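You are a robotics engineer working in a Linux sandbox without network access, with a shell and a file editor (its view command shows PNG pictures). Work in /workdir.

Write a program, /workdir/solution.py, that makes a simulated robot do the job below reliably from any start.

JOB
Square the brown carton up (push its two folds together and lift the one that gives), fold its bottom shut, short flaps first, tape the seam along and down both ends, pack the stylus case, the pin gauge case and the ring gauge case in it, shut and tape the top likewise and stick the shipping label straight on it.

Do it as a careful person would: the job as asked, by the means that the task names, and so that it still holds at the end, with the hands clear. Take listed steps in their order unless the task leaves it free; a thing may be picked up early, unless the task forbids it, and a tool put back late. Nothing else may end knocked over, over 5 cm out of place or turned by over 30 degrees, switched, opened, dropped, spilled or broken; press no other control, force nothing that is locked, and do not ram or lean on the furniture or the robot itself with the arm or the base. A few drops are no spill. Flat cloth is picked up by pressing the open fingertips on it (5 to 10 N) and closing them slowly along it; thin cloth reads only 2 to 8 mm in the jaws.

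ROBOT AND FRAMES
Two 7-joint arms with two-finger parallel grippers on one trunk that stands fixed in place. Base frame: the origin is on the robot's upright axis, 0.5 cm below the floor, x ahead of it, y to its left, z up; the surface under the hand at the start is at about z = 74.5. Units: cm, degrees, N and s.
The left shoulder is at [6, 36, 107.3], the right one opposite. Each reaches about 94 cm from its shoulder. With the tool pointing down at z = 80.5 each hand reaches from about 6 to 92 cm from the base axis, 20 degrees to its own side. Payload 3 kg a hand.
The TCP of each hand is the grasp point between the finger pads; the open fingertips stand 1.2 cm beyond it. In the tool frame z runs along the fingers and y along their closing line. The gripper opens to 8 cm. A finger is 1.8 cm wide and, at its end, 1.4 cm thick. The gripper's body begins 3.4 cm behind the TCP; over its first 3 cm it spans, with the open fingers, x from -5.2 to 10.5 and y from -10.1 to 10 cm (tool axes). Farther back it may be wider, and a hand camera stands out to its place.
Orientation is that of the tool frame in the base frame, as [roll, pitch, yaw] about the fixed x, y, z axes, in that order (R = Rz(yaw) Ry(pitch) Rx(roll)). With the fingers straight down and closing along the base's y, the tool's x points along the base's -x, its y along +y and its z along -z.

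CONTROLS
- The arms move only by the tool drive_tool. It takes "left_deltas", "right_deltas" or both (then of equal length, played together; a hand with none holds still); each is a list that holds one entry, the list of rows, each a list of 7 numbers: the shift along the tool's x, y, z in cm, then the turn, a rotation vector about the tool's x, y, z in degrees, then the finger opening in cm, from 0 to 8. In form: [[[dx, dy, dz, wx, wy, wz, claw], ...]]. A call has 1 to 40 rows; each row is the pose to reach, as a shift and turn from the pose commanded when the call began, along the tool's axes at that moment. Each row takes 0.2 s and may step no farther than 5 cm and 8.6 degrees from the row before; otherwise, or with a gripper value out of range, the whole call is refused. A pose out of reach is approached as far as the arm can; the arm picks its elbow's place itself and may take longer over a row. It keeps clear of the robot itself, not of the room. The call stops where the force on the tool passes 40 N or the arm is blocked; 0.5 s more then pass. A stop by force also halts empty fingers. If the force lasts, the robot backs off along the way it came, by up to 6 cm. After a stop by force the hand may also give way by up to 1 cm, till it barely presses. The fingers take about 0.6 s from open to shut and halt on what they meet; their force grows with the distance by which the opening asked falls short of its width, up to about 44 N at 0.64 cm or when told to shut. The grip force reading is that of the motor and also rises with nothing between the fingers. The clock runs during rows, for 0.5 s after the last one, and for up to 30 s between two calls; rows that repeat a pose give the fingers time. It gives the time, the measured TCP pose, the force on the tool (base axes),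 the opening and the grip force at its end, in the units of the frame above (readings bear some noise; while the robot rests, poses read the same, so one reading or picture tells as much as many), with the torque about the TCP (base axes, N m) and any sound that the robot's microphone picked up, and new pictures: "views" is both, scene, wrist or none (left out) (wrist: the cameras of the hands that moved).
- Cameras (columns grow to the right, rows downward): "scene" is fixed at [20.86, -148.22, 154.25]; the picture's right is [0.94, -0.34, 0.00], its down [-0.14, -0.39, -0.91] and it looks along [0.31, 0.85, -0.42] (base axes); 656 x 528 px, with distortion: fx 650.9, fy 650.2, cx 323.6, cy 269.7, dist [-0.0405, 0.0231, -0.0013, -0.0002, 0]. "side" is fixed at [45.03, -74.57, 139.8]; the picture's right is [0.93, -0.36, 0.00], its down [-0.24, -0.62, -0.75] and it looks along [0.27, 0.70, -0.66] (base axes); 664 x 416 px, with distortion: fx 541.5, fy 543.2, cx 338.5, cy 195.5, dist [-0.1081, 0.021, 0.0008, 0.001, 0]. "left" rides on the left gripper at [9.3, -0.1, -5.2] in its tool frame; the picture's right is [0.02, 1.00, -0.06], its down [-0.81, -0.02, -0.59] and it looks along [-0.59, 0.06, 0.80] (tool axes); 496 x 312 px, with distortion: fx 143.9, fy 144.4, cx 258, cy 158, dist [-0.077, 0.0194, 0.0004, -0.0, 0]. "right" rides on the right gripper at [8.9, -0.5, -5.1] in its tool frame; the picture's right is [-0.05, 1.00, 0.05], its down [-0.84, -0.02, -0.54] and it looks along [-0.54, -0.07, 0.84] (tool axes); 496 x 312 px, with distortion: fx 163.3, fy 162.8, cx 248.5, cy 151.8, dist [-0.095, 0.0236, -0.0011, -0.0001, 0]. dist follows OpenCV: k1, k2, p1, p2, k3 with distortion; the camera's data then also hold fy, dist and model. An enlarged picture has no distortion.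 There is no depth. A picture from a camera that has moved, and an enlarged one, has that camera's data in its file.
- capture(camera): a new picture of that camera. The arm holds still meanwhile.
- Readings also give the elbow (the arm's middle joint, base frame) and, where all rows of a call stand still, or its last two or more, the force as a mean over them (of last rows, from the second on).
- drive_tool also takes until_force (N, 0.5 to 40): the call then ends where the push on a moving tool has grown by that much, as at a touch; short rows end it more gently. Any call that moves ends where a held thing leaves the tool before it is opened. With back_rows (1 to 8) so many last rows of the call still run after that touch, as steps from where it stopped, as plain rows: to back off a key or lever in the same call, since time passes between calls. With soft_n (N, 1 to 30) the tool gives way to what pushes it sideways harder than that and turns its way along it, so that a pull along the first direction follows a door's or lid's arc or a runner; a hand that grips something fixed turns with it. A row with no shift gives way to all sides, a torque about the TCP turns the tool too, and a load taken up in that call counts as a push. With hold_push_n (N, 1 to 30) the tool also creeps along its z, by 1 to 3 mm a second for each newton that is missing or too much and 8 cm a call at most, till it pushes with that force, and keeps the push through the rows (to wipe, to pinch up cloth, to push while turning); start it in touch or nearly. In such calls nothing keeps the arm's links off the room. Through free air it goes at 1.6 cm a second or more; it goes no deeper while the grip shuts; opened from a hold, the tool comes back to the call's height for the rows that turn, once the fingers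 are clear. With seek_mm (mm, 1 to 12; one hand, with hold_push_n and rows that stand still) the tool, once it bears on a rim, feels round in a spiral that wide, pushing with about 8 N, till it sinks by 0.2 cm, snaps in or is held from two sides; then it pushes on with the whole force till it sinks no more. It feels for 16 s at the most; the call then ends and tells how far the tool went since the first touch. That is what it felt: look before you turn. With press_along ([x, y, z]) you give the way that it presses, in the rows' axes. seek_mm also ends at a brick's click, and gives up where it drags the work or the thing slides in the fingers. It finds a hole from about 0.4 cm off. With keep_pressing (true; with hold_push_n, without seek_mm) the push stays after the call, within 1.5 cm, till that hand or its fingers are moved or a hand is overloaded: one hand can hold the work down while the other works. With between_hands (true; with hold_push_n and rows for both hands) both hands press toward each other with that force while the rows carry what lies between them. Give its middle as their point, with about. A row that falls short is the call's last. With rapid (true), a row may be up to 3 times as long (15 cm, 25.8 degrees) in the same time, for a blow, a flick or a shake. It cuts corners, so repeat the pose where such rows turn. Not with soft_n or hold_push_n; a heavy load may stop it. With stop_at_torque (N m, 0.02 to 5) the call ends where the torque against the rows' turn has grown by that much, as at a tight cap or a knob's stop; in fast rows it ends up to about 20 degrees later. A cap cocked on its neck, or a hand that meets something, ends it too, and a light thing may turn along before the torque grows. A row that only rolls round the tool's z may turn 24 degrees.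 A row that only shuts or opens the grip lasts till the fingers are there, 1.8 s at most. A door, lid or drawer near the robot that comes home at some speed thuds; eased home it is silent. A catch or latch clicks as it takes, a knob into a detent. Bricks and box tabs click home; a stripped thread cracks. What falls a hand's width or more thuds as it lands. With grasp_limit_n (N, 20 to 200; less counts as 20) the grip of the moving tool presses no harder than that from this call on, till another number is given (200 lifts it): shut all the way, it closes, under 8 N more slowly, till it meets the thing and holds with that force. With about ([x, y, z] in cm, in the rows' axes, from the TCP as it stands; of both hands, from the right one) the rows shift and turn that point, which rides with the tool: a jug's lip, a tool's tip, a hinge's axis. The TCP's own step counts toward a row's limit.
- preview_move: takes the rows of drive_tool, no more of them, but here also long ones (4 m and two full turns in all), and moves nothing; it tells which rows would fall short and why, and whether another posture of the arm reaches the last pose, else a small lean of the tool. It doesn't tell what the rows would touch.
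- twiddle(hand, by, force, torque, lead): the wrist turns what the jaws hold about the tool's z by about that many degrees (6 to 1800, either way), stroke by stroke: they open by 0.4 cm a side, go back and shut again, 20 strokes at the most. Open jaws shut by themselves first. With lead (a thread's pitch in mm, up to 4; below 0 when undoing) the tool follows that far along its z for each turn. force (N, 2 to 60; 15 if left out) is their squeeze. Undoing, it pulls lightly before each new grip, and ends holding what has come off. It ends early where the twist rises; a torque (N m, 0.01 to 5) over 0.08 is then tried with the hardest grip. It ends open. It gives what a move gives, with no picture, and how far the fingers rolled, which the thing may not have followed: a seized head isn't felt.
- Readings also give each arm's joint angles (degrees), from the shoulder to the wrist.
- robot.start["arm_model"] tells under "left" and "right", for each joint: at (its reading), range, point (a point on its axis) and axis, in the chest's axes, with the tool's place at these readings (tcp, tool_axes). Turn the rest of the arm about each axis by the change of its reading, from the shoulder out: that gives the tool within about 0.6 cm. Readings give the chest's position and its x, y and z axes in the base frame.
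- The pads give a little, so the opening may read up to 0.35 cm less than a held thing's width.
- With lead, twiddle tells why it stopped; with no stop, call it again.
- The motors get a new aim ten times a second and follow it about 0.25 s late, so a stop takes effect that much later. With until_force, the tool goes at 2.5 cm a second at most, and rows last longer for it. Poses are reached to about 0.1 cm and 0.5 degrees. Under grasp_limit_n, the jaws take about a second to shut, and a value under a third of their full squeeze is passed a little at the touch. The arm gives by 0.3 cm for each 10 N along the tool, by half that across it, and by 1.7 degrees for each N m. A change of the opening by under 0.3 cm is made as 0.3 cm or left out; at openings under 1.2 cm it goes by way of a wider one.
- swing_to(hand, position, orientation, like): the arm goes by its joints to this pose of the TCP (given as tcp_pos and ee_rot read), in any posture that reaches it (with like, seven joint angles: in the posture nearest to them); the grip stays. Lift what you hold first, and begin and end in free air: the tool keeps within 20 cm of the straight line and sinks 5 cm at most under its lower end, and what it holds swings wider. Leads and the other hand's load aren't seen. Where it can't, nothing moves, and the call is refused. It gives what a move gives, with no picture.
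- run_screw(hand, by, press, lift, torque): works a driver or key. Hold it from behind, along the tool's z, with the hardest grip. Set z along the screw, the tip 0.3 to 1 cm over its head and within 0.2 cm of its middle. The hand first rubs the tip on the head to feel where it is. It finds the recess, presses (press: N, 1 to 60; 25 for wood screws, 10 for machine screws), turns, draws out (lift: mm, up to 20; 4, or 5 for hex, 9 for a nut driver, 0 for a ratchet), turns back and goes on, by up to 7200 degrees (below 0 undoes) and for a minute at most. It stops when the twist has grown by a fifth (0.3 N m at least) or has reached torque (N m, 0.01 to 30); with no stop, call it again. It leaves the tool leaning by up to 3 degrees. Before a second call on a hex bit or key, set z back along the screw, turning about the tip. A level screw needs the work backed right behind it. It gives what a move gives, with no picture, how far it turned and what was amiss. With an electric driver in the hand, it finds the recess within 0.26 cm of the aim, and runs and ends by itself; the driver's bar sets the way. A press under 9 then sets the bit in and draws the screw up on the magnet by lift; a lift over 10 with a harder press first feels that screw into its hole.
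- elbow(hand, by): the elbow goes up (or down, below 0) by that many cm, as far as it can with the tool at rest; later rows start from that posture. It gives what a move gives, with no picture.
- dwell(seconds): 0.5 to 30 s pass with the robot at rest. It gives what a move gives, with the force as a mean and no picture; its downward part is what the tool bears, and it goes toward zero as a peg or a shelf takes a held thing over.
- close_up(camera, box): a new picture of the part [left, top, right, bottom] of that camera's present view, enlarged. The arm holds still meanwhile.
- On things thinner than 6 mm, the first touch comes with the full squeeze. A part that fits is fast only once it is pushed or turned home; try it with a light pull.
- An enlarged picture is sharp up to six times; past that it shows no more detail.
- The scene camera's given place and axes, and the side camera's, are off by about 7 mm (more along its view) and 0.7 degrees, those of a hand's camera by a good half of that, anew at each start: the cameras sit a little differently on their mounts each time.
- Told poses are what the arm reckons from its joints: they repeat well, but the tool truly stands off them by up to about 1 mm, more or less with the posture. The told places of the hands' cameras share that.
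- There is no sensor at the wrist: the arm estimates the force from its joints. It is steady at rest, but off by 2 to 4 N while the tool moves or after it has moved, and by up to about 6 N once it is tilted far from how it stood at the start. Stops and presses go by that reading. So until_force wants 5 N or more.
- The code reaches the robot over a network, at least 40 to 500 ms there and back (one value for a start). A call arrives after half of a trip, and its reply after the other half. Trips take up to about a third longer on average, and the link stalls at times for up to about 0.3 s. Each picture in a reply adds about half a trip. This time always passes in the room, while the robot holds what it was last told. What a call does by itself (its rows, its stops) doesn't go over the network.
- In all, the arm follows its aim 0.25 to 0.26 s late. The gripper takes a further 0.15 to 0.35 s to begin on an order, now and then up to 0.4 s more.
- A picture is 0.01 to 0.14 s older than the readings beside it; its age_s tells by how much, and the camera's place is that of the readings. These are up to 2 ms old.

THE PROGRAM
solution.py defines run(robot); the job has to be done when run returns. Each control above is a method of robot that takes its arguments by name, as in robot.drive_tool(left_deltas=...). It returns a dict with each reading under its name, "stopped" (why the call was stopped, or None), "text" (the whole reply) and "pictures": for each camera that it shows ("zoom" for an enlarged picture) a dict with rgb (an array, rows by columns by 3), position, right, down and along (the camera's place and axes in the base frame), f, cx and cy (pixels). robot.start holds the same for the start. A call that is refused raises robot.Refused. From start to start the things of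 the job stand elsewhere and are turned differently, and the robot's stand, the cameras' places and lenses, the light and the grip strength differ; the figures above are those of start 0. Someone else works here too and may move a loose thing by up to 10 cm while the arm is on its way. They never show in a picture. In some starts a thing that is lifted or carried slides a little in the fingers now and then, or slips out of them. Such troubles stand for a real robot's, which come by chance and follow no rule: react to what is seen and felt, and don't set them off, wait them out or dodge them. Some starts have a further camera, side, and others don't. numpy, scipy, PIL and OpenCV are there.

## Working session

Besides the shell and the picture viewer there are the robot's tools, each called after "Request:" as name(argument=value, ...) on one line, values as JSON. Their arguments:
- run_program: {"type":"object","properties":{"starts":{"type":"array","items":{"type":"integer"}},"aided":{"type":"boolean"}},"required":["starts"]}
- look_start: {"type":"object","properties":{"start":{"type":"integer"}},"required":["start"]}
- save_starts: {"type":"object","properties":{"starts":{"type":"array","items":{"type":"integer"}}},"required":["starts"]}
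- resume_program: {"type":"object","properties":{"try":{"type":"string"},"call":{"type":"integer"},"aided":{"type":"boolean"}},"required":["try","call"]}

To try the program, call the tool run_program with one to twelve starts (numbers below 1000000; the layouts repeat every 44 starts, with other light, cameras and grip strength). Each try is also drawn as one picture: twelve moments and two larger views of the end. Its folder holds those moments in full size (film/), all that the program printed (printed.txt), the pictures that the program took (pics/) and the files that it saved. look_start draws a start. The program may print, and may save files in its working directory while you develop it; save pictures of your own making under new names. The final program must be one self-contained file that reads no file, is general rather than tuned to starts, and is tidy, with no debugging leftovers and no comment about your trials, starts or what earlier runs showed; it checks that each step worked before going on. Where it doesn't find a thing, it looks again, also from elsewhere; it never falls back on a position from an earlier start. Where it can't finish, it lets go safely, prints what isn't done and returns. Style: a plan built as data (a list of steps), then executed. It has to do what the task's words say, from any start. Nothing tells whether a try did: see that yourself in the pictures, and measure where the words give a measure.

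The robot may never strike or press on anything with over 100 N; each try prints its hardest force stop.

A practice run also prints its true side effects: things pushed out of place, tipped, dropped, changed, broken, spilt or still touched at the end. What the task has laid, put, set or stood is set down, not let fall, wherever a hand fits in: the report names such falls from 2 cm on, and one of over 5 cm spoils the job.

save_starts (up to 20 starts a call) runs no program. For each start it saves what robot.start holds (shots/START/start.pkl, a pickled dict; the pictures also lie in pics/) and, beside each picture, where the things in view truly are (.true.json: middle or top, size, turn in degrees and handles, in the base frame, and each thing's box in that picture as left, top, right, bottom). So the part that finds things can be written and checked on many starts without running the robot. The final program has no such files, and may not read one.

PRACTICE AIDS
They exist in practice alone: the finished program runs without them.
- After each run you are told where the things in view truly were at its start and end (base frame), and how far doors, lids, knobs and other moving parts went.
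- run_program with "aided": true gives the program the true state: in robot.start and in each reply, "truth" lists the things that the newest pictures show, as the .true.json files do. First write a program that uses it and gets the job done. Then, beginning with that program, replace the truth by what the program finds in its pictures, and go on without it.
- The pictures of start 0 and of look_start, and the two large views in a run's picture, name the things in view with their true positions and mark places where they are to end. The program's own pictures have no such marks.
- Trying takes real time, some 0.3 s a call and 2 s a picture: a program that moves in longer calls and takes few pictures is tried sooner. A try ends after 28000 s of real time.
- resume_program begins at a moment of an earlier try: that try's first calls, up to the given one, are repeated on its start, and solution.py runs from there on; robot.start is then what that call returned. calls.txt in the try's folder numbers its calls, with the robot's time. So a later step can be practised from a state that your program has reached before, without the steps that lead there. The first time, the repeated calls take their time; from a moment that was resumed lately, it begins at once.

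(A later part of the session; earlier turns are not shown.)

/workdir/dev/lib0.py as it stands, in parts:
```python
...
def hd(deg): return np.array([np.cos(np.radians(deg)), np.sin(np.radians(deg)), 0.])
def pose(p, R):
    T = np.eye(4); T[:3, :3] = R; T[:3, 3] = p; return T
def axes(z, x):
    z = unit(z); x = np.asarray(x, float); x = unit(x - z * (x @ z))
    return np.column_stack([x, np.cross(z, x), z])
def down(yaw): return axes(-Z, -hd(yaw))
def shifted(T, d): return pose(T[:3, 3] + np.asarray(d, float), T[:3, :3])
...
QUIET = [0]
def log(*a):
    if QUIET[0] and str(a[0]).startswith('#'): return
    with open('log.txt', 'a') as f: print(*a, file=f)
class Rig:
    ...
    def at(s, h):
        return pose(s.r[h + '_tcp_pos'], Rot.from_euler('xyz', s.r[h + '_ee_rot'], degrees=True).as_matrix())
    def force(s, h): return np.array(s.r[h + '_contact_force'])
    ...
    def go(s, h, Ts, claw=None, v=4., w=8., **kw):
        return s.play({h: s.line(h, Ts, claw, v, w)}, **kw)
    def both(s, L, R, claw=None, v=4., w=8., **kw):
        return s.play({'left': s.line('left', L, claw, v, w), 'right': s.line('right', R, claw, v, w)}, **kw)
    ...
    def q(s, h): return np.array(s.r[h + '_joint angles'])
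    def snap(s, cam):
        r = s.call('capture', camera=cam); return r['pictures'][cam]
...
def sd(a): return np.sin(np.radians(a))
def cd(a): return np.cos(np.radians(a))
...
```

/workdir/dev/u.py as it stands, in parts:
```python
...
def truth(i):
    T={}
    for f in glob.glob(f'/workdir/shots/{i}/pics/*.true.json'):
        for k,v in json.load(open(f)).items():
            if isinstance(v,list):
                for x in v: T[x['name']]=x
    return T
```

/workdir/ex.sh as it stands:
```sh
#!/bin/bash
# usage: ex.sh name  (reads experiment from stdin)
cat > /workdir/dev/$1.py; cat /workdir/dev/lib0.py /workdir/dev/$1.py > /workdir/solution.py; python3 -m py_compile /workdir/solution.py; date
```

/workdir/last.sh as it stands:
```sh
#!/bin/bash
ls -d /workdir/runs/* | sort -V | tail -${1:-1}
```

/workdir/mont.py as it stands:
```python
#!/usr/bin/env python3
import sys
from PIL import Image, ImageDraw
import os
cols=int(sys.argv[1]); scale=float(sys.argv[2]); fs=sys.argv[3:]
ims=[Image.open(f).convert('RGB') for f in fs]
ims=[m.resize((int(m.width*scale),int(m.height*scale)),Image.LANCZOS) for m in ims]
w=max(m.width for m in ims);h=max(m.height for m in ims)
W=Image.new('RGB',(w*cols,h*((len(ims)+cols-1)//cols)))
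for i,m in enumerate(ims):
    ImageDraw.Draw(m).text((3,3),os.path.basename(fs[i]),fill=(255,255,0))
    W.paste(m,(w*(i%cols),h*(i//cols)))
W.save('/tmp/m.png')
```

```bash
cd /workdir && cat dev/e3.py; for r in 013 014 015 016; do echo == $r; grep -v '^ *$' runs/${r}_start2/log.txt | cut -c1-150 | tail -32; done; ls runs/015_start2
```

```text
def run(robot):
    g = Rig(robot)
    L = 19.7; W = 14.4
    pic = g.snap('scene')
    T = pose([58, -23.5, 77.3], down(0))
    g.go('right', shifted(T, Z)); g.go('right', shifted(T, -.4 * Z), v=.3)
    g.go('right', shifted(T, -.4 * Z + [-5, -9, 0]), v=1); g.angles()
    g.go('right', shifted(g.aim['right'], 8 * Z))
    t = g.truth['brown carton']; c = np.array(t['centre']); c[2] = 74.85; e = hd(t['yaw']); b = np.cross(e, Z)
    A = c - e * L / 2; B = A + (L + W) * e; Hn = A + L * e + .4 * Z
    def d(a): return e * np.cos(np.radians(a)) + Z * np.sin(np.radians(a))
    def PL(x, h, lean):
        R = axes(d(lean - 90), Z); return pose(A + x * e + h * Z - R @ [.75, 0, 1.05], R)
    def PR(p, lean, gp):
        R = axes(d(-90 - lean), b); return pose(p - R @ np.array([0, gp / 2 * np.sign(R[:, 1] @ e), 1.2]), R), gp
    def see(): g.zoom_at('scene', pic, c + 4 * e + 5 * Z, 22); g.angles()
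    g.claw = {'left': 4, 'right': 8}
    p0 = B + .95 * Z
    g.both(PL(-1.5, 6, 45), PR(p0 + 1.5 * e + 4 * Z, 10, 8)[0])
    g.both(PL(-1.5, 1.3, 45), PR(p0 + 1.5 * e, 10, 8)[0], v=1)
    g.both(PL(.6, 1.3, 45), PR(p0 - .2 * e, 10, 8)[0], v=.4)
    g.go('right', shifted(g.aim['right'], 2 * Z - .1 * e), v=.4)
    for k in range(8):
        g.angles()
        if g.truth['brown carton left wall']['now'] > 4: break
        g.both(shifted(g.aim['left'], .15 * e), shifted(g.aim['right'], -.15 * e), v=.2)
    else: return
    ths = np.arange(12, 66, 4)
    g.play({'left': [(PL(np.interp(t, [12, 64], [.8, .1]), 1.3, 45), 4) for t in ths], 'right': [PR(Hn + (W - .3) * d(t), np.interp(t, [12, 64], [10, 25]), np.interp(t, [12, 64], [8, 4])) for t in ths]}); see()
    def V(t, pre):
        lean = np.interp(t, [64, 100, 145], [28, 28, 18]); a = 4 * np.sin(np.radians(lean)) / np.sin(np.radians(t))
        C = Hn + W * d(t) + .4 / np.sin(np.radians(t / 2)) * d(t / 2)
        return PR(C - (a + pre) * d(t), lean, 4)
    g.go('right', [shifted(g.aim['right'], 1.0 * e), V(70, -.5)[0]], v=.5); g.angles()
    ths = np.arange(70, 96, 5)
    g.play({'left': [(PL(np.interp(t, [70, 95], [0, -.6]), np.interp(t, [70, 95], [1.3, 3]), np.interp(t, [70, 95], [45, 68])), 4) for t in ths], 'right': [V(t, np.interp(t, [70, 95], [-.5, .2])) for t in ths]}); see()
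    g.go('left', shifted(g.aim['left'], -14 * e + 6 * Z)); g.angles()
    for top in (110, 130, 145):
        g.play({'right': [V(t, .2) for t in range(95, top + 1, 5)]}); see()
        g.play({'right': [V(t, 0) for t in range(top, 94, -5)]}); g.angles()
        g.play({'right': [V(t, -.3) for t in range(95, 59, -5)]}); see()
        if top < 145: g.play({'right': [V(t, .2) for t in range(60, 96, 5)]}); g.angles()
== 013
#2 t=10.3 r:[ 58.02 -23.43  78.3 ] e=0.07,0.2 F=[-0.1  0.7 -0.3] g=8.0 
#3 t=12.1 r:[ 58.06 -23.46  77.29] e=0.40,0.4 F=[-3.1  1.8  8.6] g=8.0 
#4 t=15.1 r:[ 53.2  -32.32  77.3 ] e=0.48,0.4 F=[1.  5.1 8. ] g=8.0 
    bb=0.0 bt=0.0 bw=178.0 fb=0.0 ft=0.0 lb=0.0 lt=0.0 lw=2.0 rb=-0.0 rw=2.0 [[54.2, -25.0, 75.0], -90.0, 0]
#5 t=16.2 r:[ 53.02 -32.46  84.82] e=0.09,0.2 F=[-0.5  1.4 -1. ] g=8.0 
#6 t=19.6 l:[ 54.07 -12.4   81.06] e=0.08,0.4 F=[-0.8  0.8 -0.4] g=4.0 r:[ 54.14 -47.09  81.66] e=0.05,0.3 F=[-0.3  0.9  0.3] g=8.0 
#7 t=21.4 l:[ 54.06 -12.46  76.35] e=0.05,0.2 F=[-1.7  0.8  1.9] g=4.0 r:[ 54.12 -47.07  77.68] e=0.05,0.3 F=[0.5 1.4 0.8] g=8.0 
#8 t=23.3 l:[ 54.22 -14.41  76.44] e=0.22,0.2 F=[-1.   5.2  2.8] g=4.0 r:[ 54.14 -45.55  77.66] e=0.14,0.3 F=[-0.3 -2.5 -0.5] g=8.0 
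#9 t=25.3 r:[ 54.16 -45.45  79.64] e=0.15,0.2 F=[-0.5 -3.2 -1.8] g=8.0 
    bb=0.0 bt=0.0 bw=178.0 ft=0.0 lb=0.0 lt=0.0 lw=2.1 rb=-0.0 rt=-0.0 rw=2.1 [[54.2, -25.0, 75.6], -90.0, 3]
#10 t=26.2 l:[ 54.25 -14.36  76.43] e=0.40,0.3 F=[-2.6  8.6  4.3] g=4.0 r:[ 54.17 -45.39  79.71] e=0.23,0.4 F=[ 0.  -6.8 -1.6] g=8.0 
    bb=0.0 bt=0.0 bw=177.9 ft=0.0 lb=0.0 lt=0.0 lw=2.1 rb=-0.0 rt=-0.0 rw=2.1 [[54.2, -24.9, 75.6], -90.0, 3]
#11 t=27.2 l:[ 54.29 -14.38  76.43] e=0.54,0.4 F=[-3.4 13.1  5.7] g=4.0 r:[ 54.17 -45.38  79.72] e=0.37,0.4 F=[ 0.5 -9.9 -1.4] g=8.0 
    bb=0.0 bt=0.0 bw=177.9 ft=0.0 lb=0.0 lt=0.0 lw=2.1 rb=-0.0 rt=-0.0 rw=2.1 [[54.2, -25.0, 75.6], -90.0, 3]
#12 t=28.1 l:[ 54.3  -14.38  76.43] e=0.68,0.4 F=[-3.3 15.9  5.8] g=4.0 r:[ 54.2  -45.37  79.75] e=0.52,0.5 F=[  0.5 -13.4  -0.7] g=8.0 
    bb=0.0 bt=0.0 bw=177.9 ft=0.0 lb=0.0 lt=0.0 lw=2.1 rb=-0.0 rt=-0.0 rw=2.1 [[54.2, -25.0, 75.6], -90.0, 4]
#13 t=29.1 l:[ 54.37 -14.42  76.45] e=0.81,0.3 F=[-3.5 17.6  6.2] g=4.0 r:[ 54.22 -45.36  79.77] e=0.66,0.8 F=[  0.5 -15.4  -0.8] g=8.0 
    bb=0.0 bt=0.0 bw=177.9 ft=0.0 lb=0.0 lt=0.0 lw=2.1 rb=-0.0 rt=-0.0 rw=2.1 [[54.3, -25.0, 75.6], -90.0, 4]
#14 t=30.1 l:[ 54.4  -14.44  76.46] e=0.94,0.5 F=[-3.4 21.7  6.5] g=4.0 r:[ 54.25 -45.23  79.87] e=0.70,1.0 F=[ -0.1 -16.6   0.5] g=8.0 
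    bb=-0.0 bt=-0.0 bw=168.9 ft=0.0 lb=-0.0 lt=-0.0 lw=11.2 rb=-0.0 rt=-0.0 rw=11.1 [[54.3, -25.0, 75.0], -90.0, 0]
#15 t=33.6 l:[ 54.27 -13.8   76.64] e=0.43,0.3 F=[-1.2  6.9  5.4] g=4.0 r:[ 54.14 -39.96  90.  ] e=0.20,0.5 F=[ 1.1 -1.9  3.8] g=3.98 
    bb=-0.0 bt=-0.0 bw=116.9 ft=0.0 lb=-0.0 lt=-0.0 lw=63.1 rb=-0.0 rt=-0.0 rw=63.1 [[54.2, -24.9, 75.0], -90.0, 0]
#17 t=36.2 r:[ 54.18 -39.28  90.45] e=0.88,1.0 F=[-3.5 -8.9 17. ] g=3.98 
    bb=-0.0 bt=-0.0 bw=113.1 ft=0.0 lb=-0.0 lt=-0.0 lw=66.9 rb=-0.0 rt=-0.0 rw=66.9 [[54.2, -25.0, 75.0], -90.0, 0]
#18 t=38.2 l:[ 54.14 -13.32  77.52] e=0.09,4.3 F=[-1.9  2.   1.6] g=4.0 r:[ 54.42 -34.36  91.72] e=2.26,2.0 F=[0.4 1.5 5.3] g=3.96 stopped in row 6 (r
== 014
#2 t=36.4 l:[ 54.11 -13.47  77.77] e=0.10,0.2 F=[-1.3  3.4  1.1] g=4.0 r:[ 54.18 -33.72  91.13] e=0.25,0.5 F=[-1.  -1.6  3.9] g=3.98 
    bb=-0.0 bt=-0.0 bw=92.4 fb=0.0 lb=-0.0 lt=-0.0 lw=87.6 rb=-0.0 rt=-0.0 rw=87.6 [[54.2, -25.1, 75.0], -90.0, 0]
#4 t=38.3 l:[54.06  0.32 83.78] e=0.26,0.2 F=[-1.6  0.1  0.2] g=4.0 
    bb=0.0 bt=0.0 bw=146.8 ft=0.0 lb=-0.0 lt=-0.0 lw=33.2 rb=-0.0 rt=-0.0 rw=33.2 [[54.0, -17.6, 75.0], -90.0, 0]
#5 t=40.1 r:[ 54.06 -28.16  90.01] e=0.16,0.3 F=[ 0.2  2.  -0.1] g=3.96 
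    bb=0.0 bt=0.0 bw=146.8 fb=0.0 lb=-0.0 lt=-0.0 lw=33.2 rb=-0.0 rt=-0.0 rw=33.2 [[54.0, -17.6, 75.0], -90.0, 0]
#6 t=42.0 r:[ 54.12 -22.9   86.67] e=0.10,0.3 F=[0.8 0.7 0.8] g=3.96 
    bb=0.0 bt=0.0 bw=146.8 fb=0.0 ft=0.0 lb=-0.0 lt=-0.0 lw=33.2 rt=-0.0 rw=33.2 [[54.0, -17.6, 75.0], -90.0, 0]
#8 t=45.1 r:[ 54.09 -33.17  91.59] e=0.16,0.3 F=[0.  1.1 1. ] g=3.96 
    bb=0.0 bt=0.0 bw=146.8 ft=0.0 lb=-0.0 lt=-0.0 lw=33.2 rb=-0.0 rt=-0.0 rw=33.2 [[54.0, -17.6, 75.0], -90.0, 0]
#9 t=47.3 r:[ 54.09 -40.84  91.06] e=0.17,0.1 F=[1.  0.5 0.7] g=3.96 
    bb=0.0 bt=0.0 bw=146.8 ft=0.0 lb=-0.0 lt=-0.0 lw=33.2 rb=-0.0 rt=-0.0 rw=33.2 [[54.0, -17.6, 75.0], -90.0, 0]
== 015
#2 t=36.4 l:[ 54.11 -13.47  77.77] e=0.10,0.2 F=[-1.3  3.4  1.1] g=4.0 r:[ 54.18 -33.72  91.13] e=0.25,0.5 F=[-1.  -1.6  3.9] g=3.98 
    bb=-0.0 bt=-0.0 bw=92.4 fb=0.0 lb=-0.0 lt=-0.0 lw=87.6 rb=-0.0 rt=-0.0 rw=87.6 [[54.2, -25.1, 75.0], -90.0, 0]
#4 t=38.0 r:[ 54.2  -33.75  91.08] e=0.72,0.8 F=[-5.1 -1.4 15.8] g=3.96 
#5 t=40.5 l:[54.19  4.41 83.8 ] e=0.15,0.2 F=[-2.4  1.7  0.7] g=4.0 
    bb=-0.0 bt=-0.0 bw=92.5 fb=0.0 ft=0.0 lt=-0.0 lw=87.5 rb=-0.0 rt=-0.0 rw=87.5 [[54.2, -25.0, 75.0], -90.0, 0]
#6 t=42.2 r:[ 54.2  -28.04  90.31] e=0.79,0.7 F=[-2.1  4.3 17.8] g=3.86 
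    bb=-0.0 bt=-0.0 bw=69.3 fb=0.0 ft=0.0 lt=-0.0 lw=110.7 rb=-0.0 rt=-0.0 rw=110.7 [[54.2, -25.0, 75.0], -90.0, 0]
#7 t=44.0 r:[ 54.27 -23.14  87.12] e=0.74,0.7 F=[-1.6 -4.2 15.3] g=4.0 
    bb=-0.0 bt=-0.0 bw=45.0 fb=0.0 ft=0.0 lt=-0.0 lw=135.0 rb=-0.0 rt=-0.0 rw=135.0 [[54.3, -25.3, 75.0], -90.0, 0]
#8 t=45.2 r:[ 54.51 -22.21  87.12] e=7.59,1.7 F=[-0.7  0.2  4.6] g=3.96 stopped in row 3 (right hand): the force on the tool passed its limit at 48 N 
== 016
#2 t=46.0 r:[ 54.09 -23.63  87.16] e=0.12,0.1 F=[0.4 1.9 3. ] g=3.93 
    bb=-0.0 bt=-0.0 bw=45.0 fb=0.0 ft=0.0 lb=-0.0 lw=135.0 rb=-0.0 rt=-0.0 rw=135.0 [[54.1, -25.6, 75.0], -90.0, 0]
#3 t=49.1 r:[ 54.11 -33.17  90.84] e=0.24,0.3 F=[0.1 2.9 4.2] g=3.96 
    bb=-0.0 bt=-0.0 bw=85.6 fb=0.0 ft=0.0 lt=-0.0 lw=94.4 rb=-0.0 rt=-0.0 rw=94.4 [[54.1, -25.8, 75.0], -90.0, 0]
#4 t=51.7 l:[ 54.2  -13.35  77.72] e=0.12,0.5 F=[-1.3  0.7  0.6] g=4.0 
#5 t=52.6 r:[ 54.06 -33.15  91.19] e=0.17,0.2 F=[-0.3  0.6 -0.6] g=3.96 
[-1.4  0.9  0.6] [-0.8  0.7  0.1]
    bb=-0.0 bt=-0.0 bw=86.7 ft=0.0 lb=-0.0 lt=-0.0 lw=93.3 rb=-0.0 rt=-0.0 rw=93.3 [[54.1, -25.7, 75.0], -90.0, 0]
#7 t=55.5 r:[ 54.1  -35.75  91.17] e=0.15,0.3 F=[-1.   2.4  3.5] g=3.96 
[-1.4  0.8  0.4] [-0.6  1.8  3. ]
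    bb=-0.0 bt=-0.0 bw=97.1 ft=0.0 lb=-0.0 lt=-0.0 lw=82.9 rb=-0.0 rt=-0.0 rw=82.9 [[54.2, -25.7, 75.0], -90.0, 0]
#9 t=58.6 r:[ 54.17 -38.46  90.8 ] e=0.20,0.2 F=[ 1.1 -0.9  5.2] g=3.96 
[-1.6  0.9  0.7] [ 0.9 -0.9  5.2]
    bb=-0.0 bt=-0.0 bw=107.2 ft=0.0 lb=-0.0 lt=-0.0 lw=72.8 rb=-0.0 rt=-0.0 rw=72.8 [[54.2, -25.7, 75.0], -90.0, 0]
#11 t=61.5 r:[ 54.09 -40.83  89.7 ] e=0.14,0.4 F=[0.9 0.9 0.7] g=3.96 
[-1.3  0.3  0.6] [ 0.5  1.  -0.5]
    bb=0.0 bt=0.0 bw=119.2 ft=0.0 lb=-0.0 lt=-0.0 lw=60.8 rb=-0.0 rt=-0.0 rw=60.8 [[54.2, -25.1, 75.0], -90.0, 0]
#13 t=64.4 r:[ 54.09 -42.86  88.29] e=0.13,0.3 F=[ 1.4  1.3 -0.2] g=3.96 
[-1.2  0.6  0.5] [ 1.5  1.4 -0.7]
    bb=0.0 bt=0.0 bw=123.4 fb=0.0 lb=-0.0 lt=-0.0 lw=56.6 rb=-0.0 rt=-0.0 rw=56.6 [[54.2, -25.0, 75.0], -90.0, 0]
    bb=0.0 bt=0.0 bw=123.4 fb=0.0 lb=-0.0 lt=-0.0 lw=56.6 rb=-0.0 rt=-0.0 rw=56.6 [[54.2, -25.0, 75.0], -90.0, 0]
calls.txt
film
film.png
log.txt
pics
printed.txt
solution.py
```

```bash
cd /workdir
./ex.sh v1 <<'E'
def run(robot):
    g = Rig(robot); QUIET[0] = 0
    out = []
    def shot():
        for h in ('left', 'right'):
            out.append((h, g.snap(h), g.at(h), g.q(h)))
    g.both(pose([40, 24, 118], down(0)), pose([40, -24, 118], down(0)), claw=0); shot()
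    top = axes(X * sd(34) - Z * cd(34), X)
    g.both([pose([48, 24, 116], down(90)), pose([56, 22, 113], top)], [pose([48, -26, 116], down(-90)), pose([56, -30, 113], top)], w=8.5); shot()
    log(g.q('left'), g.q('right'))
    c = np.array(g.truth['brown carton']['centre']) + 7 * hd(g.truth['brown carton']['yaw'])
    g.both(pose([45, 35, 116], down(90)), [pose([48, -26, 116], down(-90)), pose(c + 14 * Z, down(0))], w=8.5)
    out.append(('right', g.snap('right'), g.at('right'), g.q('right')))
    g.go('right', pose(c + 4 * Z, down(0)), claw=8)
    g.go('right', pose(c, down(0)), v=.25, until_force=6); z = g.at('right')[2, 3]
    g.go('right', shifted(g.aim['right'], -.3 * Z)); log(z, g.at('right')[2, 3], g.force('right'))
    pickle.dump((out, g.truth, z, g.at('right')[2, 3]), open('data.pkl', 'wb'))
    g.go('right', pose(c + 14 * Z, down(0)))
E
```

```text
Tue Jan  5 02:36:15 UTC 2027
```

Request:
run_program(starts=[3,10,24,26,39], aided=true)

```text
start 3: the program crashed; ended at 9 s after 5 calls; force stops 0; side effects: none; picture: runs/047_start3/film.png
truly, at the start (base frame, cm): brown carton middle [58.8, -8.5, 74.4], turned 116.0 degrees; stylus case middle [60.1, 24.7, 75.5], turned -117.0 degrees; brown carton inside top [62.6, -6.6, 81.7], turned 116.0 degrees; pin gauge case middle [52.3, 19.6, 75.7], turned 112.0 degrees; ring gauge case middle [83.9, 13.7, 75.8], turned -46.0 degrees; shipping label middle [82.6, 29.8, 81.8], turned -47.0 degrees; brown carton left top flap middle [52.7, -14.3, 75.1], turned to 0.0 degrees (shut 90.0, open 0.0); brown carton front top flap middle [51.3, -12.2, 74.4], turned to 0.0 degrees (shut 90.0, open 0.0); brown carton left wall middle [59.9, -10.7, 75.1], turned to 2.0 degrees (shut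 90.0, open 0.0); brown carton back top flap middle [45.0, 0.6, 75.3], turned to 0.0 degrees (shut 90.0, open 0.0); brown carton back wall middle [52.6, 4.3, 75.3], turned to 178.0 degrees (shut 90.0, open 0.0); brown carton left bottom flap middle [67.2, -7.2, 75.1], turned to 0.0 degrees (shut 90.0, open 0.0); brown carton right top flap middle [44.2, 3.0, 74.7], turned to -0.0 degrees (shut 90.0, open 0.0); brown carton front bottom flap middle [66.4, -4.7, 74.4], turned to 0.0 degrees (shut 90.0, open 0.0); brown carton right wall middle [51.4, 6.6, 74.7], turned to 2.0 degrees (shut 90.0, open 0.0); brown carton back bottom flap middle [60.1, 8.0, 75.3], turned to 0.0 degrees (shut 90.0, open 0.0)
truly, at the end (base frame, cm): brown carton middle [58.8, -8.5, 74.4], turned 116.0 degrees; stylus case middle [60.1, 24.7, 75.5], turned -117.0 degrees; brown carton inside top [62.6, -6.6, 81.7], turned 116.0 degrees; pin gauge case middle [52.3, 19.6, 75.7], turned 112.0 degrees; ring gauge case middle [83.9, 13.7, 75.8], turned -46.0 degrees; shipping label middle [82.6, 29.8, 81.8], turned -47.0 degrees; brown carton left top flap middle [52.7, -14.3, 75.1], turned to 0.0 degrees (shut 90.0, open 0.0); brown carton back bottom flap middle [60.1, 8.0, 75.3], turned to 0.0 degrees (shut 90.0, open 0.0); brown carton back wall middle [52.6, 4.3, 75.3], turned to 178.0 degrees (shut 90.0, open 0.0); brown carton front top flap middle [51.3, -12.2, 74.4], turned to 0.0 degrees (shut 90.0, open 0.0); brown carton left wall middle [59.9, -10.7, 75.1], turned to 2.0 degrees (shut 90.0, open 0.0); red tape gun middle [75.9, -32.4, 77.2], turned 52.0 degrees; brown carton right top flap middle [44.2, 3.0, 74.7], turned to -0.0 degrees (shut 90.0, open 0.0)
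truly, parts that move: brown carton left top flap turns from 90 (shut) to 0 (open) degrees: 0 at the start, 0 to 0 on the way, 0 at the end; brown carton front top flap turns from 90 (shut) to 0 (open) degrees: 0 at the start, 0 to 0 on the way, 0 at the end; brown carton left wall turns from 90 (shut) to 0 (open) degrees: 2 at the start, 2 to 2 on the way, 2 at the end; brown carton back top flap turns from 90 (shut) to 0 (open) degrees: 0 at the start, 0 to 0 on the way, 0 at the end; brown carton back wall turns from 90 (shut) to 0 (open) degrees: 178 at the start, 178 to 178 on the way, 178 at the end; brown carton left bottom flap turns from 90 (shut) to 0 (open) degrees: 0 at the start, 0 to 0 on the way, 0 at the end; brown carton right top flap turns from 90 (shut) to 0 (open) degrees: -0 at the start, -0 to -0 on the way, -0 at the end; brown carton front bottom flap turns from 90 (shut) to 0 (open) degrees: 0 at the start, 0 to 0 on the way, 0 at the end
Traceback (most recent call last):
  File "solution.py", line 129, in run
    g.both([pose([48, 24, 116], down(90)), pose([56, 22, 113], top)], [pose([48, -26, 116], down(-90)), pose([56, -30, 113], top)], w=8.5); shot()
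    ~~~~~~^^^^^^^^^^^^^^^^^^^^^^^^^^^^^^^^^^^^^^^^^^^^^^^^^^^^^^^^^^^^^^^^^^^^^^^^^^^^^^^^^^^^^^^^^^^^^^^^^^^^^^^^^^^^^^^^^^^^^^^^^^^^^^^^
  File "solution.py", line 86, in both
    return s.play({'left': s.line('left', L, claw, v, w), 'right': s.line('right', R, claw, v, w)}, **kw)
           ~~~~~~^^^^^^^^^^^^^^^^^^^^^^^^^^^^^^^^^^^^^^^^^^^^^^^^^^^^^^^^^^^^^^^^^^^^^^^^^^^^^^^^^^^^^^^^
  File "solution.py", line 73, in play
    s.snap('scene'); raise RuntimeError(r['stopped'])
                     ^^^^^^^^^^^^^^^^^^^^^^^^^^^^^^^^
RuntimeError: None

start 10: the program crashed; ended at 9 s after 5 calls; force stops 0; side effects: none; picture: runs/047_start10/film.png
truly, at the start (base frame, cm): stylus case middle [90.0, -12.6, 74.8], turned 179.0 degrees; brown carton inside top [51.9, -15.5, 81.0], turned 177.0 degrees; pin gauge case middle [58.6, 3.2, 75.0], turned 123.0 degrees; ring gauge case middle [67.1, -3.4, 75.1], turned 67.0 degrees; shipping label middle [82.1, 12.3, 81.0], turned -114.0 degrees; brown carton left top flap middle [53.0, -28.0, 74.3], turned to 0.0 degrees (shut 90.0, open 0.0); red tape gun middle [54.7, -46.3, 76.4], turned 46.0 degrees; brown carton front top flap middle [51.3, -28.3, 73.7], turned to 0.0 degrees (shut 90.0, open 0.0); brown carton left wall middle [53.3, -19.9, 74.3], turned to 2.0 degrees (shut 90.0, open 0.0); carton leaflet middle [86.3, -38.7, 86.8], turned -102.0 degrees; brown carton left bottom flap middle [53.7, -11.7, 74.3], turned to 0.0 degrees (shut 90.0, open 0.0); brown carton front bottom flap middle [52.1, -11.3, 73.7], turned to 0.0 degrees (shut 90.0, open 0.0); brown carton back top flap middle [37.1, -27.7, 74.6], turned to 0.0 degrees (shut 90.0, open 0.0); label feeder middle [84.5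, 11.2, 77.3], turned -114.0 degrees; brown carton back wall middle [37.5, -19.2, 74.6], turned to 178.0 degrees (shut 90.0, open 0.0); brown carton back bottom flap middle [37.9, -10.6, 74.6], turned to 0.0 degrees (shut 90.0, open 0.0)
truly, at the end (base frame, cm): stylus case middle [90.0, -12.6, 74.8], turned 179.0 degrees; brown carton inside top [51.9, -15.5, 81.0], turned 177.0 degrees; pin gauge case middle [58.6, 3.2, 75.0], turned 123.0 degrees; ring gauge case middle [67.1, -3.4, 75.1], turned 67.0 degrees; shipping label middle [82.1, 12.3, 81.0], turned -114.0 degrees; brown carton left top flap middle [53.0, -28.0, 74.3], turned to 0.0 degrees (shut 90.0, open 0.0); brown carton front top flap middle [51.3, -28.3, 73.7], turned to 0.0 degrees (shut 90.0, open 0.0); red tape gun middle [54.7, -46.3, 76.4], turned 46.0 degrees; brown carton left wall middle [53.3, -19.9, 74.3], turned to 2.0 degrees (shut 90.0, open 0.0); brown carton back top flap middle [37.1, -27.7, 74.6], turned to 0.0 degrees (shut 90.0, open 0.0); brown carton left bottom flap middle [53.7, -11.7, 74.3], turned to 0.0 degrees (shut 90.0, open 0.0); brown carton back wall middle [37.5, -19.2, 74.6], turned to 178.0 degrees (shut 90.0, open 0.0); brown carton front bottom flap middle [52.1, -11.3, 73.7], turned to 0.0 degrees (shut 90.0, open 0.0)
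truly, parts that move: brown carton left top flap turns from 90 (shut) to 0 (open) degrees: 0 at the start, 0 to 0 on the way, 0 at the end; brown carton front top flap turns from 90 (shut) to 0 (open) degrees: 0 at the start, 0 to 0 on the way, 0 at the end; brown carton left wall turns from 90 (shut) to 0 (open) degrees: 2 at the start, 2 to 2 on the way, 2 at the end; brown carton left bottom flap turns from 90 (shut) to 0 (open) degrees: 0 at the start, 0 to 0 on the way, 0 at the end; brown carton front bottom flap turns from 90 (shut) to 0 (open) degrees: 0 at the start, 0 to 0 on the way, 0 at the end; brown carton back top flap turns from 90 (shut) to 0 (open) degrees: 0 at the start, 0 to 0 on the way, 0 at the end; brown carton back wall turns from 90 (shut) to 0 (open) degrees: 178 at the start, 178 to 178 on the way, 178 at the end; brown carton back bottom flap turns from 90 (shut) to 0 (open) degrees: 0 at the start, 0 to 0 on the way, 0 at the end
Traceback (most recent call last):
  File "solution.py", line 129, in run
    g.both([pose([48, 24, 116], down(90)), pose([56, 22, 113], top)], [pose([48, -26, 116], down(-90)), pose([56, -30, 113], top)], w=8.5); shot()
    ~~~~~~^^^^^^^^^^^^^^^^^^^^^^^^^^^^^^^^^^^^^^^^^^^^^^^^^^^^^^^^^^^^^^^^^^^^^^^^^^^^^^^^^^^^^^^^^^^^^^^^^^^^^^^^^^^^^^^^^^^^^^^^^^^^^^^^
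  File "solution.py", line 86, in both
    return s.play({'left': s.line('left', L, claw, v, w), 'right': s.line('right', R, claw, v, w)}, **kw)
           ~~~~~~^^^^^^^^^^^^^^^^^^^^^^^^^^^^^^^^^^^^^^^^^^^^^^^^^^^^^^^^^^^^^^^^^^^^^^^^^^^^^^^^^^^^^^^^
  File "solution.py", line 73, in play
    s.snap('scene'); raise RuntimeError(r['stopped'])
                     ^^^^^^^^^^^^^^^^^^^^^^^^^^^^^^^^
RuntimeError: stopped in row 21 (left hand): the arm was blocked (arm near the other arm); the commanded pose is now the measured one

start 24: the program crashed; ended at 10 s after 5 calls; force stops 0; side effects: none; picture: runs/047_start24/film.png
truly, at the start (base frame, cm): brown carton middle [57.6, -20.1, 73.2], turned -111.0 degrees; stylus case middle [54.5, 2.7, 74.3], turned -138.0 degrees; brown carton inside top [53.7, -18.6, 80.9], turned -111.0 degrees; pin gauge case middle [78.5, 5.3, 74.5], turned -26.0 degrees; ring gauge case middle [56.5, 21.2, 74.6], turned 90.0 degrees; shipping label middle [74.1, 23.2, 80.6], turned -99.0 degrees; label feeder middle [76.6, 22.8, 76.8], turned -99.0 degrees; brown carton back bottom flap middle [44.2, -31.0, 74.1], turned to 0.0 degrees (shut 90.0, open 0.0); brown carton right bottom flap middle [43.9, -32.8, 73.5], turned to -0.0 degrees (shut 90.0, open 0.0); brown carton back wall middle [52.2, -34.0, 74.1], turned to 178.0 degrees (shut 90.0, open 0.0); brown carton right wall middle [51.5, -35.8, 73.5], turned to 2.0 degrees (shut 90.0, open 0.0); brown carton front bottom flap middle [49.6, -17.0, 73.2], turned to 0.0 degrees (shut 90.0, open 0.0); brown carton left bottom flap middle [50.6, -15.4, 73.9], turned to 0.0 degrees (shut 90.0, open 0.0); yellow lead plug middle [65.1, 44.4, 73.7],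 turned 138.0 degrees; brown carton left wall middle [58.3, -18.3, 73.9], turned to 2.0 degrees (shut 90.0, open 0.0); brown carton back top flap middle [60.2, -37.1, 74.1], turned to 0.0 degrees (shut 90.0, open 0.0)
truly, at the end (base frame, cm): brown carton middle [57.6, -20.1, 73.2], turned -111.0 degrees; stylus case middle [54.5, 2.7, 74.3], turned -138.0 degrees; brown carton inside top [53.7, -18.6, 80.9], turned -111.0 degrees; pin gauge case middle [78.5, 5.3, 74.5], turned -26.0 degrees; ring gauge case middle [56.5, 21.2, 74.6], turned 90.0 degrees; shipping label middle [74.1, 23.2, 80.6], turned -99.0 degrees; brown carton back wall middle [52.2, -34.0, 74.1], turned to 178.0 degrees (shut 90.0, open 0.0); brown carton back bottom flap middle [44.2, -31.0, 74.1], turned to 0.0 degrees (shut 90.0, open 0.0); brown carton right wall middle [51.5, -35.8, 73.5], turned to 2.0 degrees (shut 90.0, open 0.0); brown carton back top flap middle [60.2, -37.1, 74.1], turned to 0.0 degrees (shut 90.0, open 0.0); brown carton left wall middle [58.3, -18.3, 73.9], turned to 2.0 degrees (shut 90.0, open 0.0); brown carton right bottom flap middle [43.9, -32.8, 73.5], turned to -0.0 degrees (shut 90.0, open 0.0); brown carton right top flap middle [59.2, -38.7, 73.5], turned to -0.0 degrees (shut 90.0, open 0.0); brown carton left bottom flap middle [50.6, -15.4, 73.9], turned to 0.0 degrees (shut 90.0, open 0.0); brown carton left top flap middle [65.9, -21.3, 73.9], turned to 0.0 degrees (shut 90.0, open 0.0); brown carton front bottom flap middle [49.6, -17.0, 73.2], turned to 0.0 degrees (shut 90.0, open 0.0)
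truly, parts that move: brown carton back bottom flap turns from 90 (shut) to 0 (open) degrees: 0 at the start, 0 to 0 on the way, 0 at the end; brown carton right bottom flap turns from 90 (shut) to 0 (open) degrees: -0 at the start, -0 to -0 on the way, -0 at the end; brown carton back wall turns from 90 (shut) to 0 (open) degrees: 178 at the start, 178 to 178 on the way, 178 at the end; brown carton right wall turns from 90 (shut) to 0 (open) degrees: 2 at the start, 2 to 2 on the way, 2 at the end; brown carton front bottom flap turns from 90 (shut) to 0 (open) degrees: 0 at the start, 0 to 0 on the way, 0 at the end; brown carton left bottom flap turns from 90 (shut) to 0 (open) degrees: 0 at the start, 0 to 0 on the way, 0 at the end; brown carton left wall turns from 90 (shut) to 0 (open) degrees: 2 at the start, 2 to 2 on the way, 2 at the end; brown carton back top flap turns from 90 (shut) to 0 (open) degrees: 0 at the start, 0 to 0 on the way, 0 at the end
Traceback (most recent call last):
  File "solution.py", line 129, in run
    g.both([pose([48, 24, 116], down(90)), pose([56, 22, 113], top)], [pose([48, -26, 116], down(-90)), pose([56, -30, 113], top)], w=8.5); shot()
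    ~~~~~~^^^^^^^^^^^^^^^^^^^^^^^^^^^^^^^^^^^^^^^^^^^^^^^^^^^^^^^^^^^^^^^^^^^^^^^^^^^^^^^^^^^^^^^^^^^^^^^^^^^^^^^^^^^^^^^^^^^^^^^^^^^^^^^^
  File "solution.py", line 86, in both
    return s.play({'left': s.line('left', L, claw, v, w), 'right': s.line('right', R, claw, v, w)}, **kw)
           ~~~~~~^^^^^^^^^^^^^^^^^^^^^^^^^^^^^^^^^^^^^^^^^^^^^^^^^^^^^^^^^^^^^^^^^^^^^^^^^^^^^^^^^^^^^^^^
  File "solution.py", line 73, in play
    s.snap('scene'); raise RuntimeError(r['stopped'])
                     ^^^^^^^^^^^^^^^^^^^^^^^^^^^^^^^^
RuntimeError: None

start 26: the program crashed; ended at 9 s after 5 calls; force stops 0; side effects: none; picture: runs/047_start26/film.png
truly, at the start (base frame, cm): brown carton middle [49.2, -24.6, 73.4], turned -29.0 degrees; stylus case middle [58.0, -3.1, 74.6], turned 149.0 degrees; brown carton inside top [47.3, -28.0, 81.0], turned -29.0 degrees; pin gauge case middle [74.2, -7.5, 74.8], turned -27.0 degrees; ring gauge case middle [65.8, 9.9, 74.9], turned -70.0 degrees; shipping label middle [77.6, 3.6, 80.8], turned -94.0 degrees; brown carton left bottom flap middle [44.0, -30.7, 74.1], turned to 0.0 degrees (shut 90.0, open 0.0); label feeder middle [80.2, 3.5, 77.0], turned -94.0 degrees; brown carton front bottom flap middle [45.1, -31.8, 73.4], turned to 0.0 degrees (shut 90.0, open 0.0); brown carton back bottom flap middle [58.0, -39.0, 74.3], turned to 0.0 degrees (shut 90.0, open 0.0); brown carton left wall middle [47.9, -23.9, 74.1], turned to 2.0 degrees (shut 90.0, open 0.0); brown carton right bottom flap middle [59.5, -39.4, 73.7], turned to -0.0 degrees (shut 90.0, open 0.0); brown carton back wall middle [62.0, -31.8, 74.3], turned to 178.0 degrees (shut 90.0, open 0.0); brown carton left top flap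 middle [51.7, -17.0, 74.1], turned to 0.0 degrees (shut 90.0, open 0.0); brown carton front top flap middle [53.2, -17.4, 73.4], turned to 0.0 degrees (shut 90.0, open 0.0); brown carton back top flap middle [66.1, -24.6, 74.3], turned to 0.0 degrees (shut 90.0, open 0.0)
truly, at the end (base frame, cm): brown carton middle [49.2, -24.6, 73.4], turned -29.0 degrees; stylus case middle [58.0, -3.1, 74.6], turned 149.0 degrees; brown carton inside top [47.3, -28.0, 81.0], turned -29.0 degrees; pin gauge case middle [74.2, -7.5, 74.8], turned -27.0 degrees; ring gauge case middle [65.8, 9.9, 74.9], turned -70.0 degrees; shipping label middle [77.6, 3.6, 80.8], turned -94.0 degrees; brown carton back wall middle [62.0, -31.8, 74.3], turned to 178.0 degrees (shut 90.0, open 0.0); brown carton left wall middle [47.9, -23.9, 74.1], turned to 2.0 degrees (shut 90.0, open 0.0); brown carton back bottom flap middle [58.0, -39.0, 74.3], turned to 0.0 degrees (shut 90.0, open 0.0); brown carton left bottom flap middle [44.0, -30.7, 74.1], turned to 0.0 degrees (shut 90.0, open 0.0); brown carton front bottom flap middle [45.1, -31.8, 73.4], turned to 0.0 degrees (shut 90.0, open 0.0); brown carton back top flap middle [66.1, -24.6, 74.3], turned to 0.0 degrees (shut 90.0, open 0.0); brown carton left top flap middle [51.7, -17.0, 74.1], turned to 0.0 degrees (shut 90.0, open 0.0); brown carton right bottom flap middle [59.5, -39.4, 73.7], turned to -0.0 degrees (shut 90.0, open 0.0); brown carton front top flap middle [53.2, -17.4, 73.4], turned to 0.0 degrees (shut 90.0, open 0.0); brown carton right top flap middle [67.2, -25.7, 73.7], turned to -0.0 degrees (shut 90.0, open 0.0)
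truly, parts that move: brown carton left bottom flap turns from 90 (shut) to 0 (open) degrees: 0 at the start, 0 to 0 on the way, 0 at the end; brown carton front bottom flap turns from 90 (shut) to 0 (open) degrees: 0 at the start, 0 to 0 on the way, 0 at the end; brown carton back bottom flap turns from 90 (shut) to 0 (open) degrees: 0 at the start, 0 to 0 on the way, 0 at the end; brown carton left wall turns from 90 (shut) to 0 (open) degrees: 2 at the start, 2 to 2 on the way, 2 at the end; brown carton right bottom flap turns from 90 (shut) to 0 (open) degrees: -0 at the start, -0 to -0 on the way, -0 at the end; brown carton back wall turns from 90 (shut) to 0 (open) degrees: 178 at the start, 178 to 178 on the way, 178 at the end; brown carton left top flap turns from 90 (shut) to 0 (open) degrees: 0 at the start, 0 to 0 on the way, 0 at the end; brown carton front top flap turns from 90 (shut) to 0 (open) degrees: 0 at the start, 0 to 0 on the way, 0 at the end
Traceback (most recent call last):
  File "solution.py", line 129, in run
    g.both([pose([48, 24, 116], down(90)), pose([56, 22, 113], top)], [pose([48, -26, 116], down(-90)), pose([56, -30, 113], top)], w=8.5); shot()
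    ~~~~~~^^^^^^^^^^^^^^^^^^^^^^^^^^^^^^^^^^^^^^^^^^^^^^^^^^^^^^^^^^^^^^^^^^^^^^^^^^^^^^^^^^^^^^^^^^^^^^^^^^^^^^^^^^^^^^^^^^^^^^^^^^^^^^^^
  File "solution.py", line 86, in both
    return s.play({'left': s.line('left', L, claw, v, w), 'right': s.line('right', R, claw, v, w)}, **kw)
           ~~~~~~^^^^^^^^^^^^^^^^^^^^^^^^^^^^^^^^^^^^^^^^^^^^^^^^^^^^^^^^^^^^^^^^^^^^^^^^^^^^^^^^^^^^^^^^
  File "solution.py", line 73, in play
    s.snap('scene'); raise RuntimeError(r['stopped'])
                     ^^^^^^^^^^^^^^^^^^^^^^^^^^^^^^^^
RuntimeError: None

start 39: the program crashed; ended at 9 s after 5 calls; force stops 0; side effects: none; picture: runs/047_start39/film.png
truly, at the start (base frame, cm): brown carton middle [67.2, -35.2, 73.5], turned -97.0 degrees; stylus case middle [48.9, -14.2, 74.5], turned 157.0 degrees; brown carton inside top [63.4, -34.7, 80.7], turned -97.0 degrees; pin gauge case middle [78.1, -19.0, 74.7], turned -177.0 degrees; ring gauge case middle [48.0, 3.0, 74.8], turned 26.0 degrees; shipping label middle [80.2, -5.9, 80.8], turned -97.0 degrees; brown carton back bottom flap middle [57.4, -48.2, 74.3], turned to 0.0 degrees (shut 90.0, open 0.0); brown carton front bottom flap middle [59.2, -34.2, 73.5], turned to 0.0 degrees (shut 90.0, open 0.0); brown carton left bottom flap middle [60.0, -30.9, 74.1], turned to 0.0 degrees (shut 90.0, open 0.0); label feeder middle [82.8, -6.2, 77.0], turned -97.0 degrees; brown carton back wall middle [65.4, -49.2, 74.3], turned to 178.0 degrees (shut 90.0, open 0.0); brown carton left wall middle [67.6, -31.9, 74.1], turned to 2.0 degrees (shut 90.0, open 0.0); red tape gun middle [53.9, -67.6, 76.2], turned 6.0 degrees; yellow lead plug middle [69.8, 25.3, 74.0], turned 126.0 degrees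; brown carton back top flap middle [73.4, -50.3, 74.3], turned to 0.0 degrees (shut 90.0, open 0.0)
truly, at the end (base frame, cm): brown carton middle [67.2, -35.2, 73.5], turned -97.0 degrees; stylus case middle [48.9, -14.2, 74.5], turned 157.0 degrees; brown carton inside top [63.4, -34.7, 80.7], turned -97.0 degrees; pin gauge case middle [78.1, -19.0, 74.7], turned -177.0 degrees; ring gauge case middle [48.0, 3.0, 74.8], turned 26.0 degrees; shipping label middle [80.2, -5.9, 80.8], turned -97.0 degrees; brown carton left bottom flap middle [60.0, -30.9, 74.1], turned to 0.0 degrees (shut 90.0, open 0.0); brown carton front bottom flap middle [59.2, -34.2, 73.5], turned to 0.0 degrees (shut 90.0, open 0.0); brown carton left wall middle [67.6, -31.9, 74.1], turned to 2.0 degrees (shut 90.0, open 0.0); yellow lead plug middle [69.8, 25.3, 74.0], turned 126.0 degrees; brown carton back bottom flap middle [57.4, -48.2, 74.3], turned to 0.0 degrees (shut 90.0, open 0.0)
truly, parts that move: brown carton back bottom flap turns from 90 (shut) to 0 (open) degrees: 0 at the start, 0 to 0 on the way, 0 at the end; brown carton front bottom flap turns from 90 (shut) to 0 (open) degrees: 0 at the start, 0 to 0 on the way, 0 at the end; brown carton left bottom flap turns from 90 (shut) to 0 (open) degrees: 0 at the start, 0 to 0 on the way, 0 at the end; brown carton back wall turns from 90 (shut) to 0 (open) degrees: 178 at the start, 178 to 178 on the way, 178 at the end; brown carton left wall turns from 90 (shut) to 0 (open) degrees: 2 at the start, 2 to 2 on the way, 2 at the end; brown carton back top flap turns from 90 (shut) to 0 (open) degrees: 0 at the start, 0 to 0 on the way, 0 at the end
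Traceback (most recent call last):
  File "solution.py", line 129, in run
    g.both([pose([48, 24, 116], down(90)), pose([56, 22, 113], top)], [pose([48, -26, 116], down(-90)), pose([56, -30, 113], top)], w=8.5); shot()
    ~~~~~~^^^^^^^^^^^^^^^^^^^^^^^^^^^^^^^^^^^^^^^^^^^^^^^^^^^^^^^^^^^^^^^^^^^^^^^^^^^^^^^^^^^^^^^^^^^^^^^^^^^^^^^^^^^^^^^^^^^^^^^^^^^^^^^^
  File "solution.py", line 86, in both
    return s.play({'left': s.line('left', L, claw, v, w), 'right': s.line('right', R, claw, v, w)}, **kw)
           ~~~~~~^^^^^^^^^^^^^^^^^^^^^^^^^^^^^^^^^^^^^^^^^^^^^^^^^^^^^^^^^^^^^^^^^^^^^^^^^^^^^^^^^^^^^^^^
  File "solution.py", line 73, in play
    s.snap('scene'); raise RuntimeError(r['stopped'])
                     ^^^^^^^^^^^^^^^^^^^^^^^^^^^^^^^^
RuntimeError: None
```

```bash
cd /workdir; for D in $(./last.sh 5); do echo $D; grep -v '^#[1247] ' $D/log.txt | cut -c1-130; done; ./mont.py 5 .75 $(for D in $(./last.sh 5); do ls $D/pics/*.png | grep -v /000_; done)
```

```text
/workdir/runs/047_start3
/workdir/runs/047_start10
/workdir/runs/047_start24
/workdir/runs/047_start26
/workdir/runs/047_start39
```

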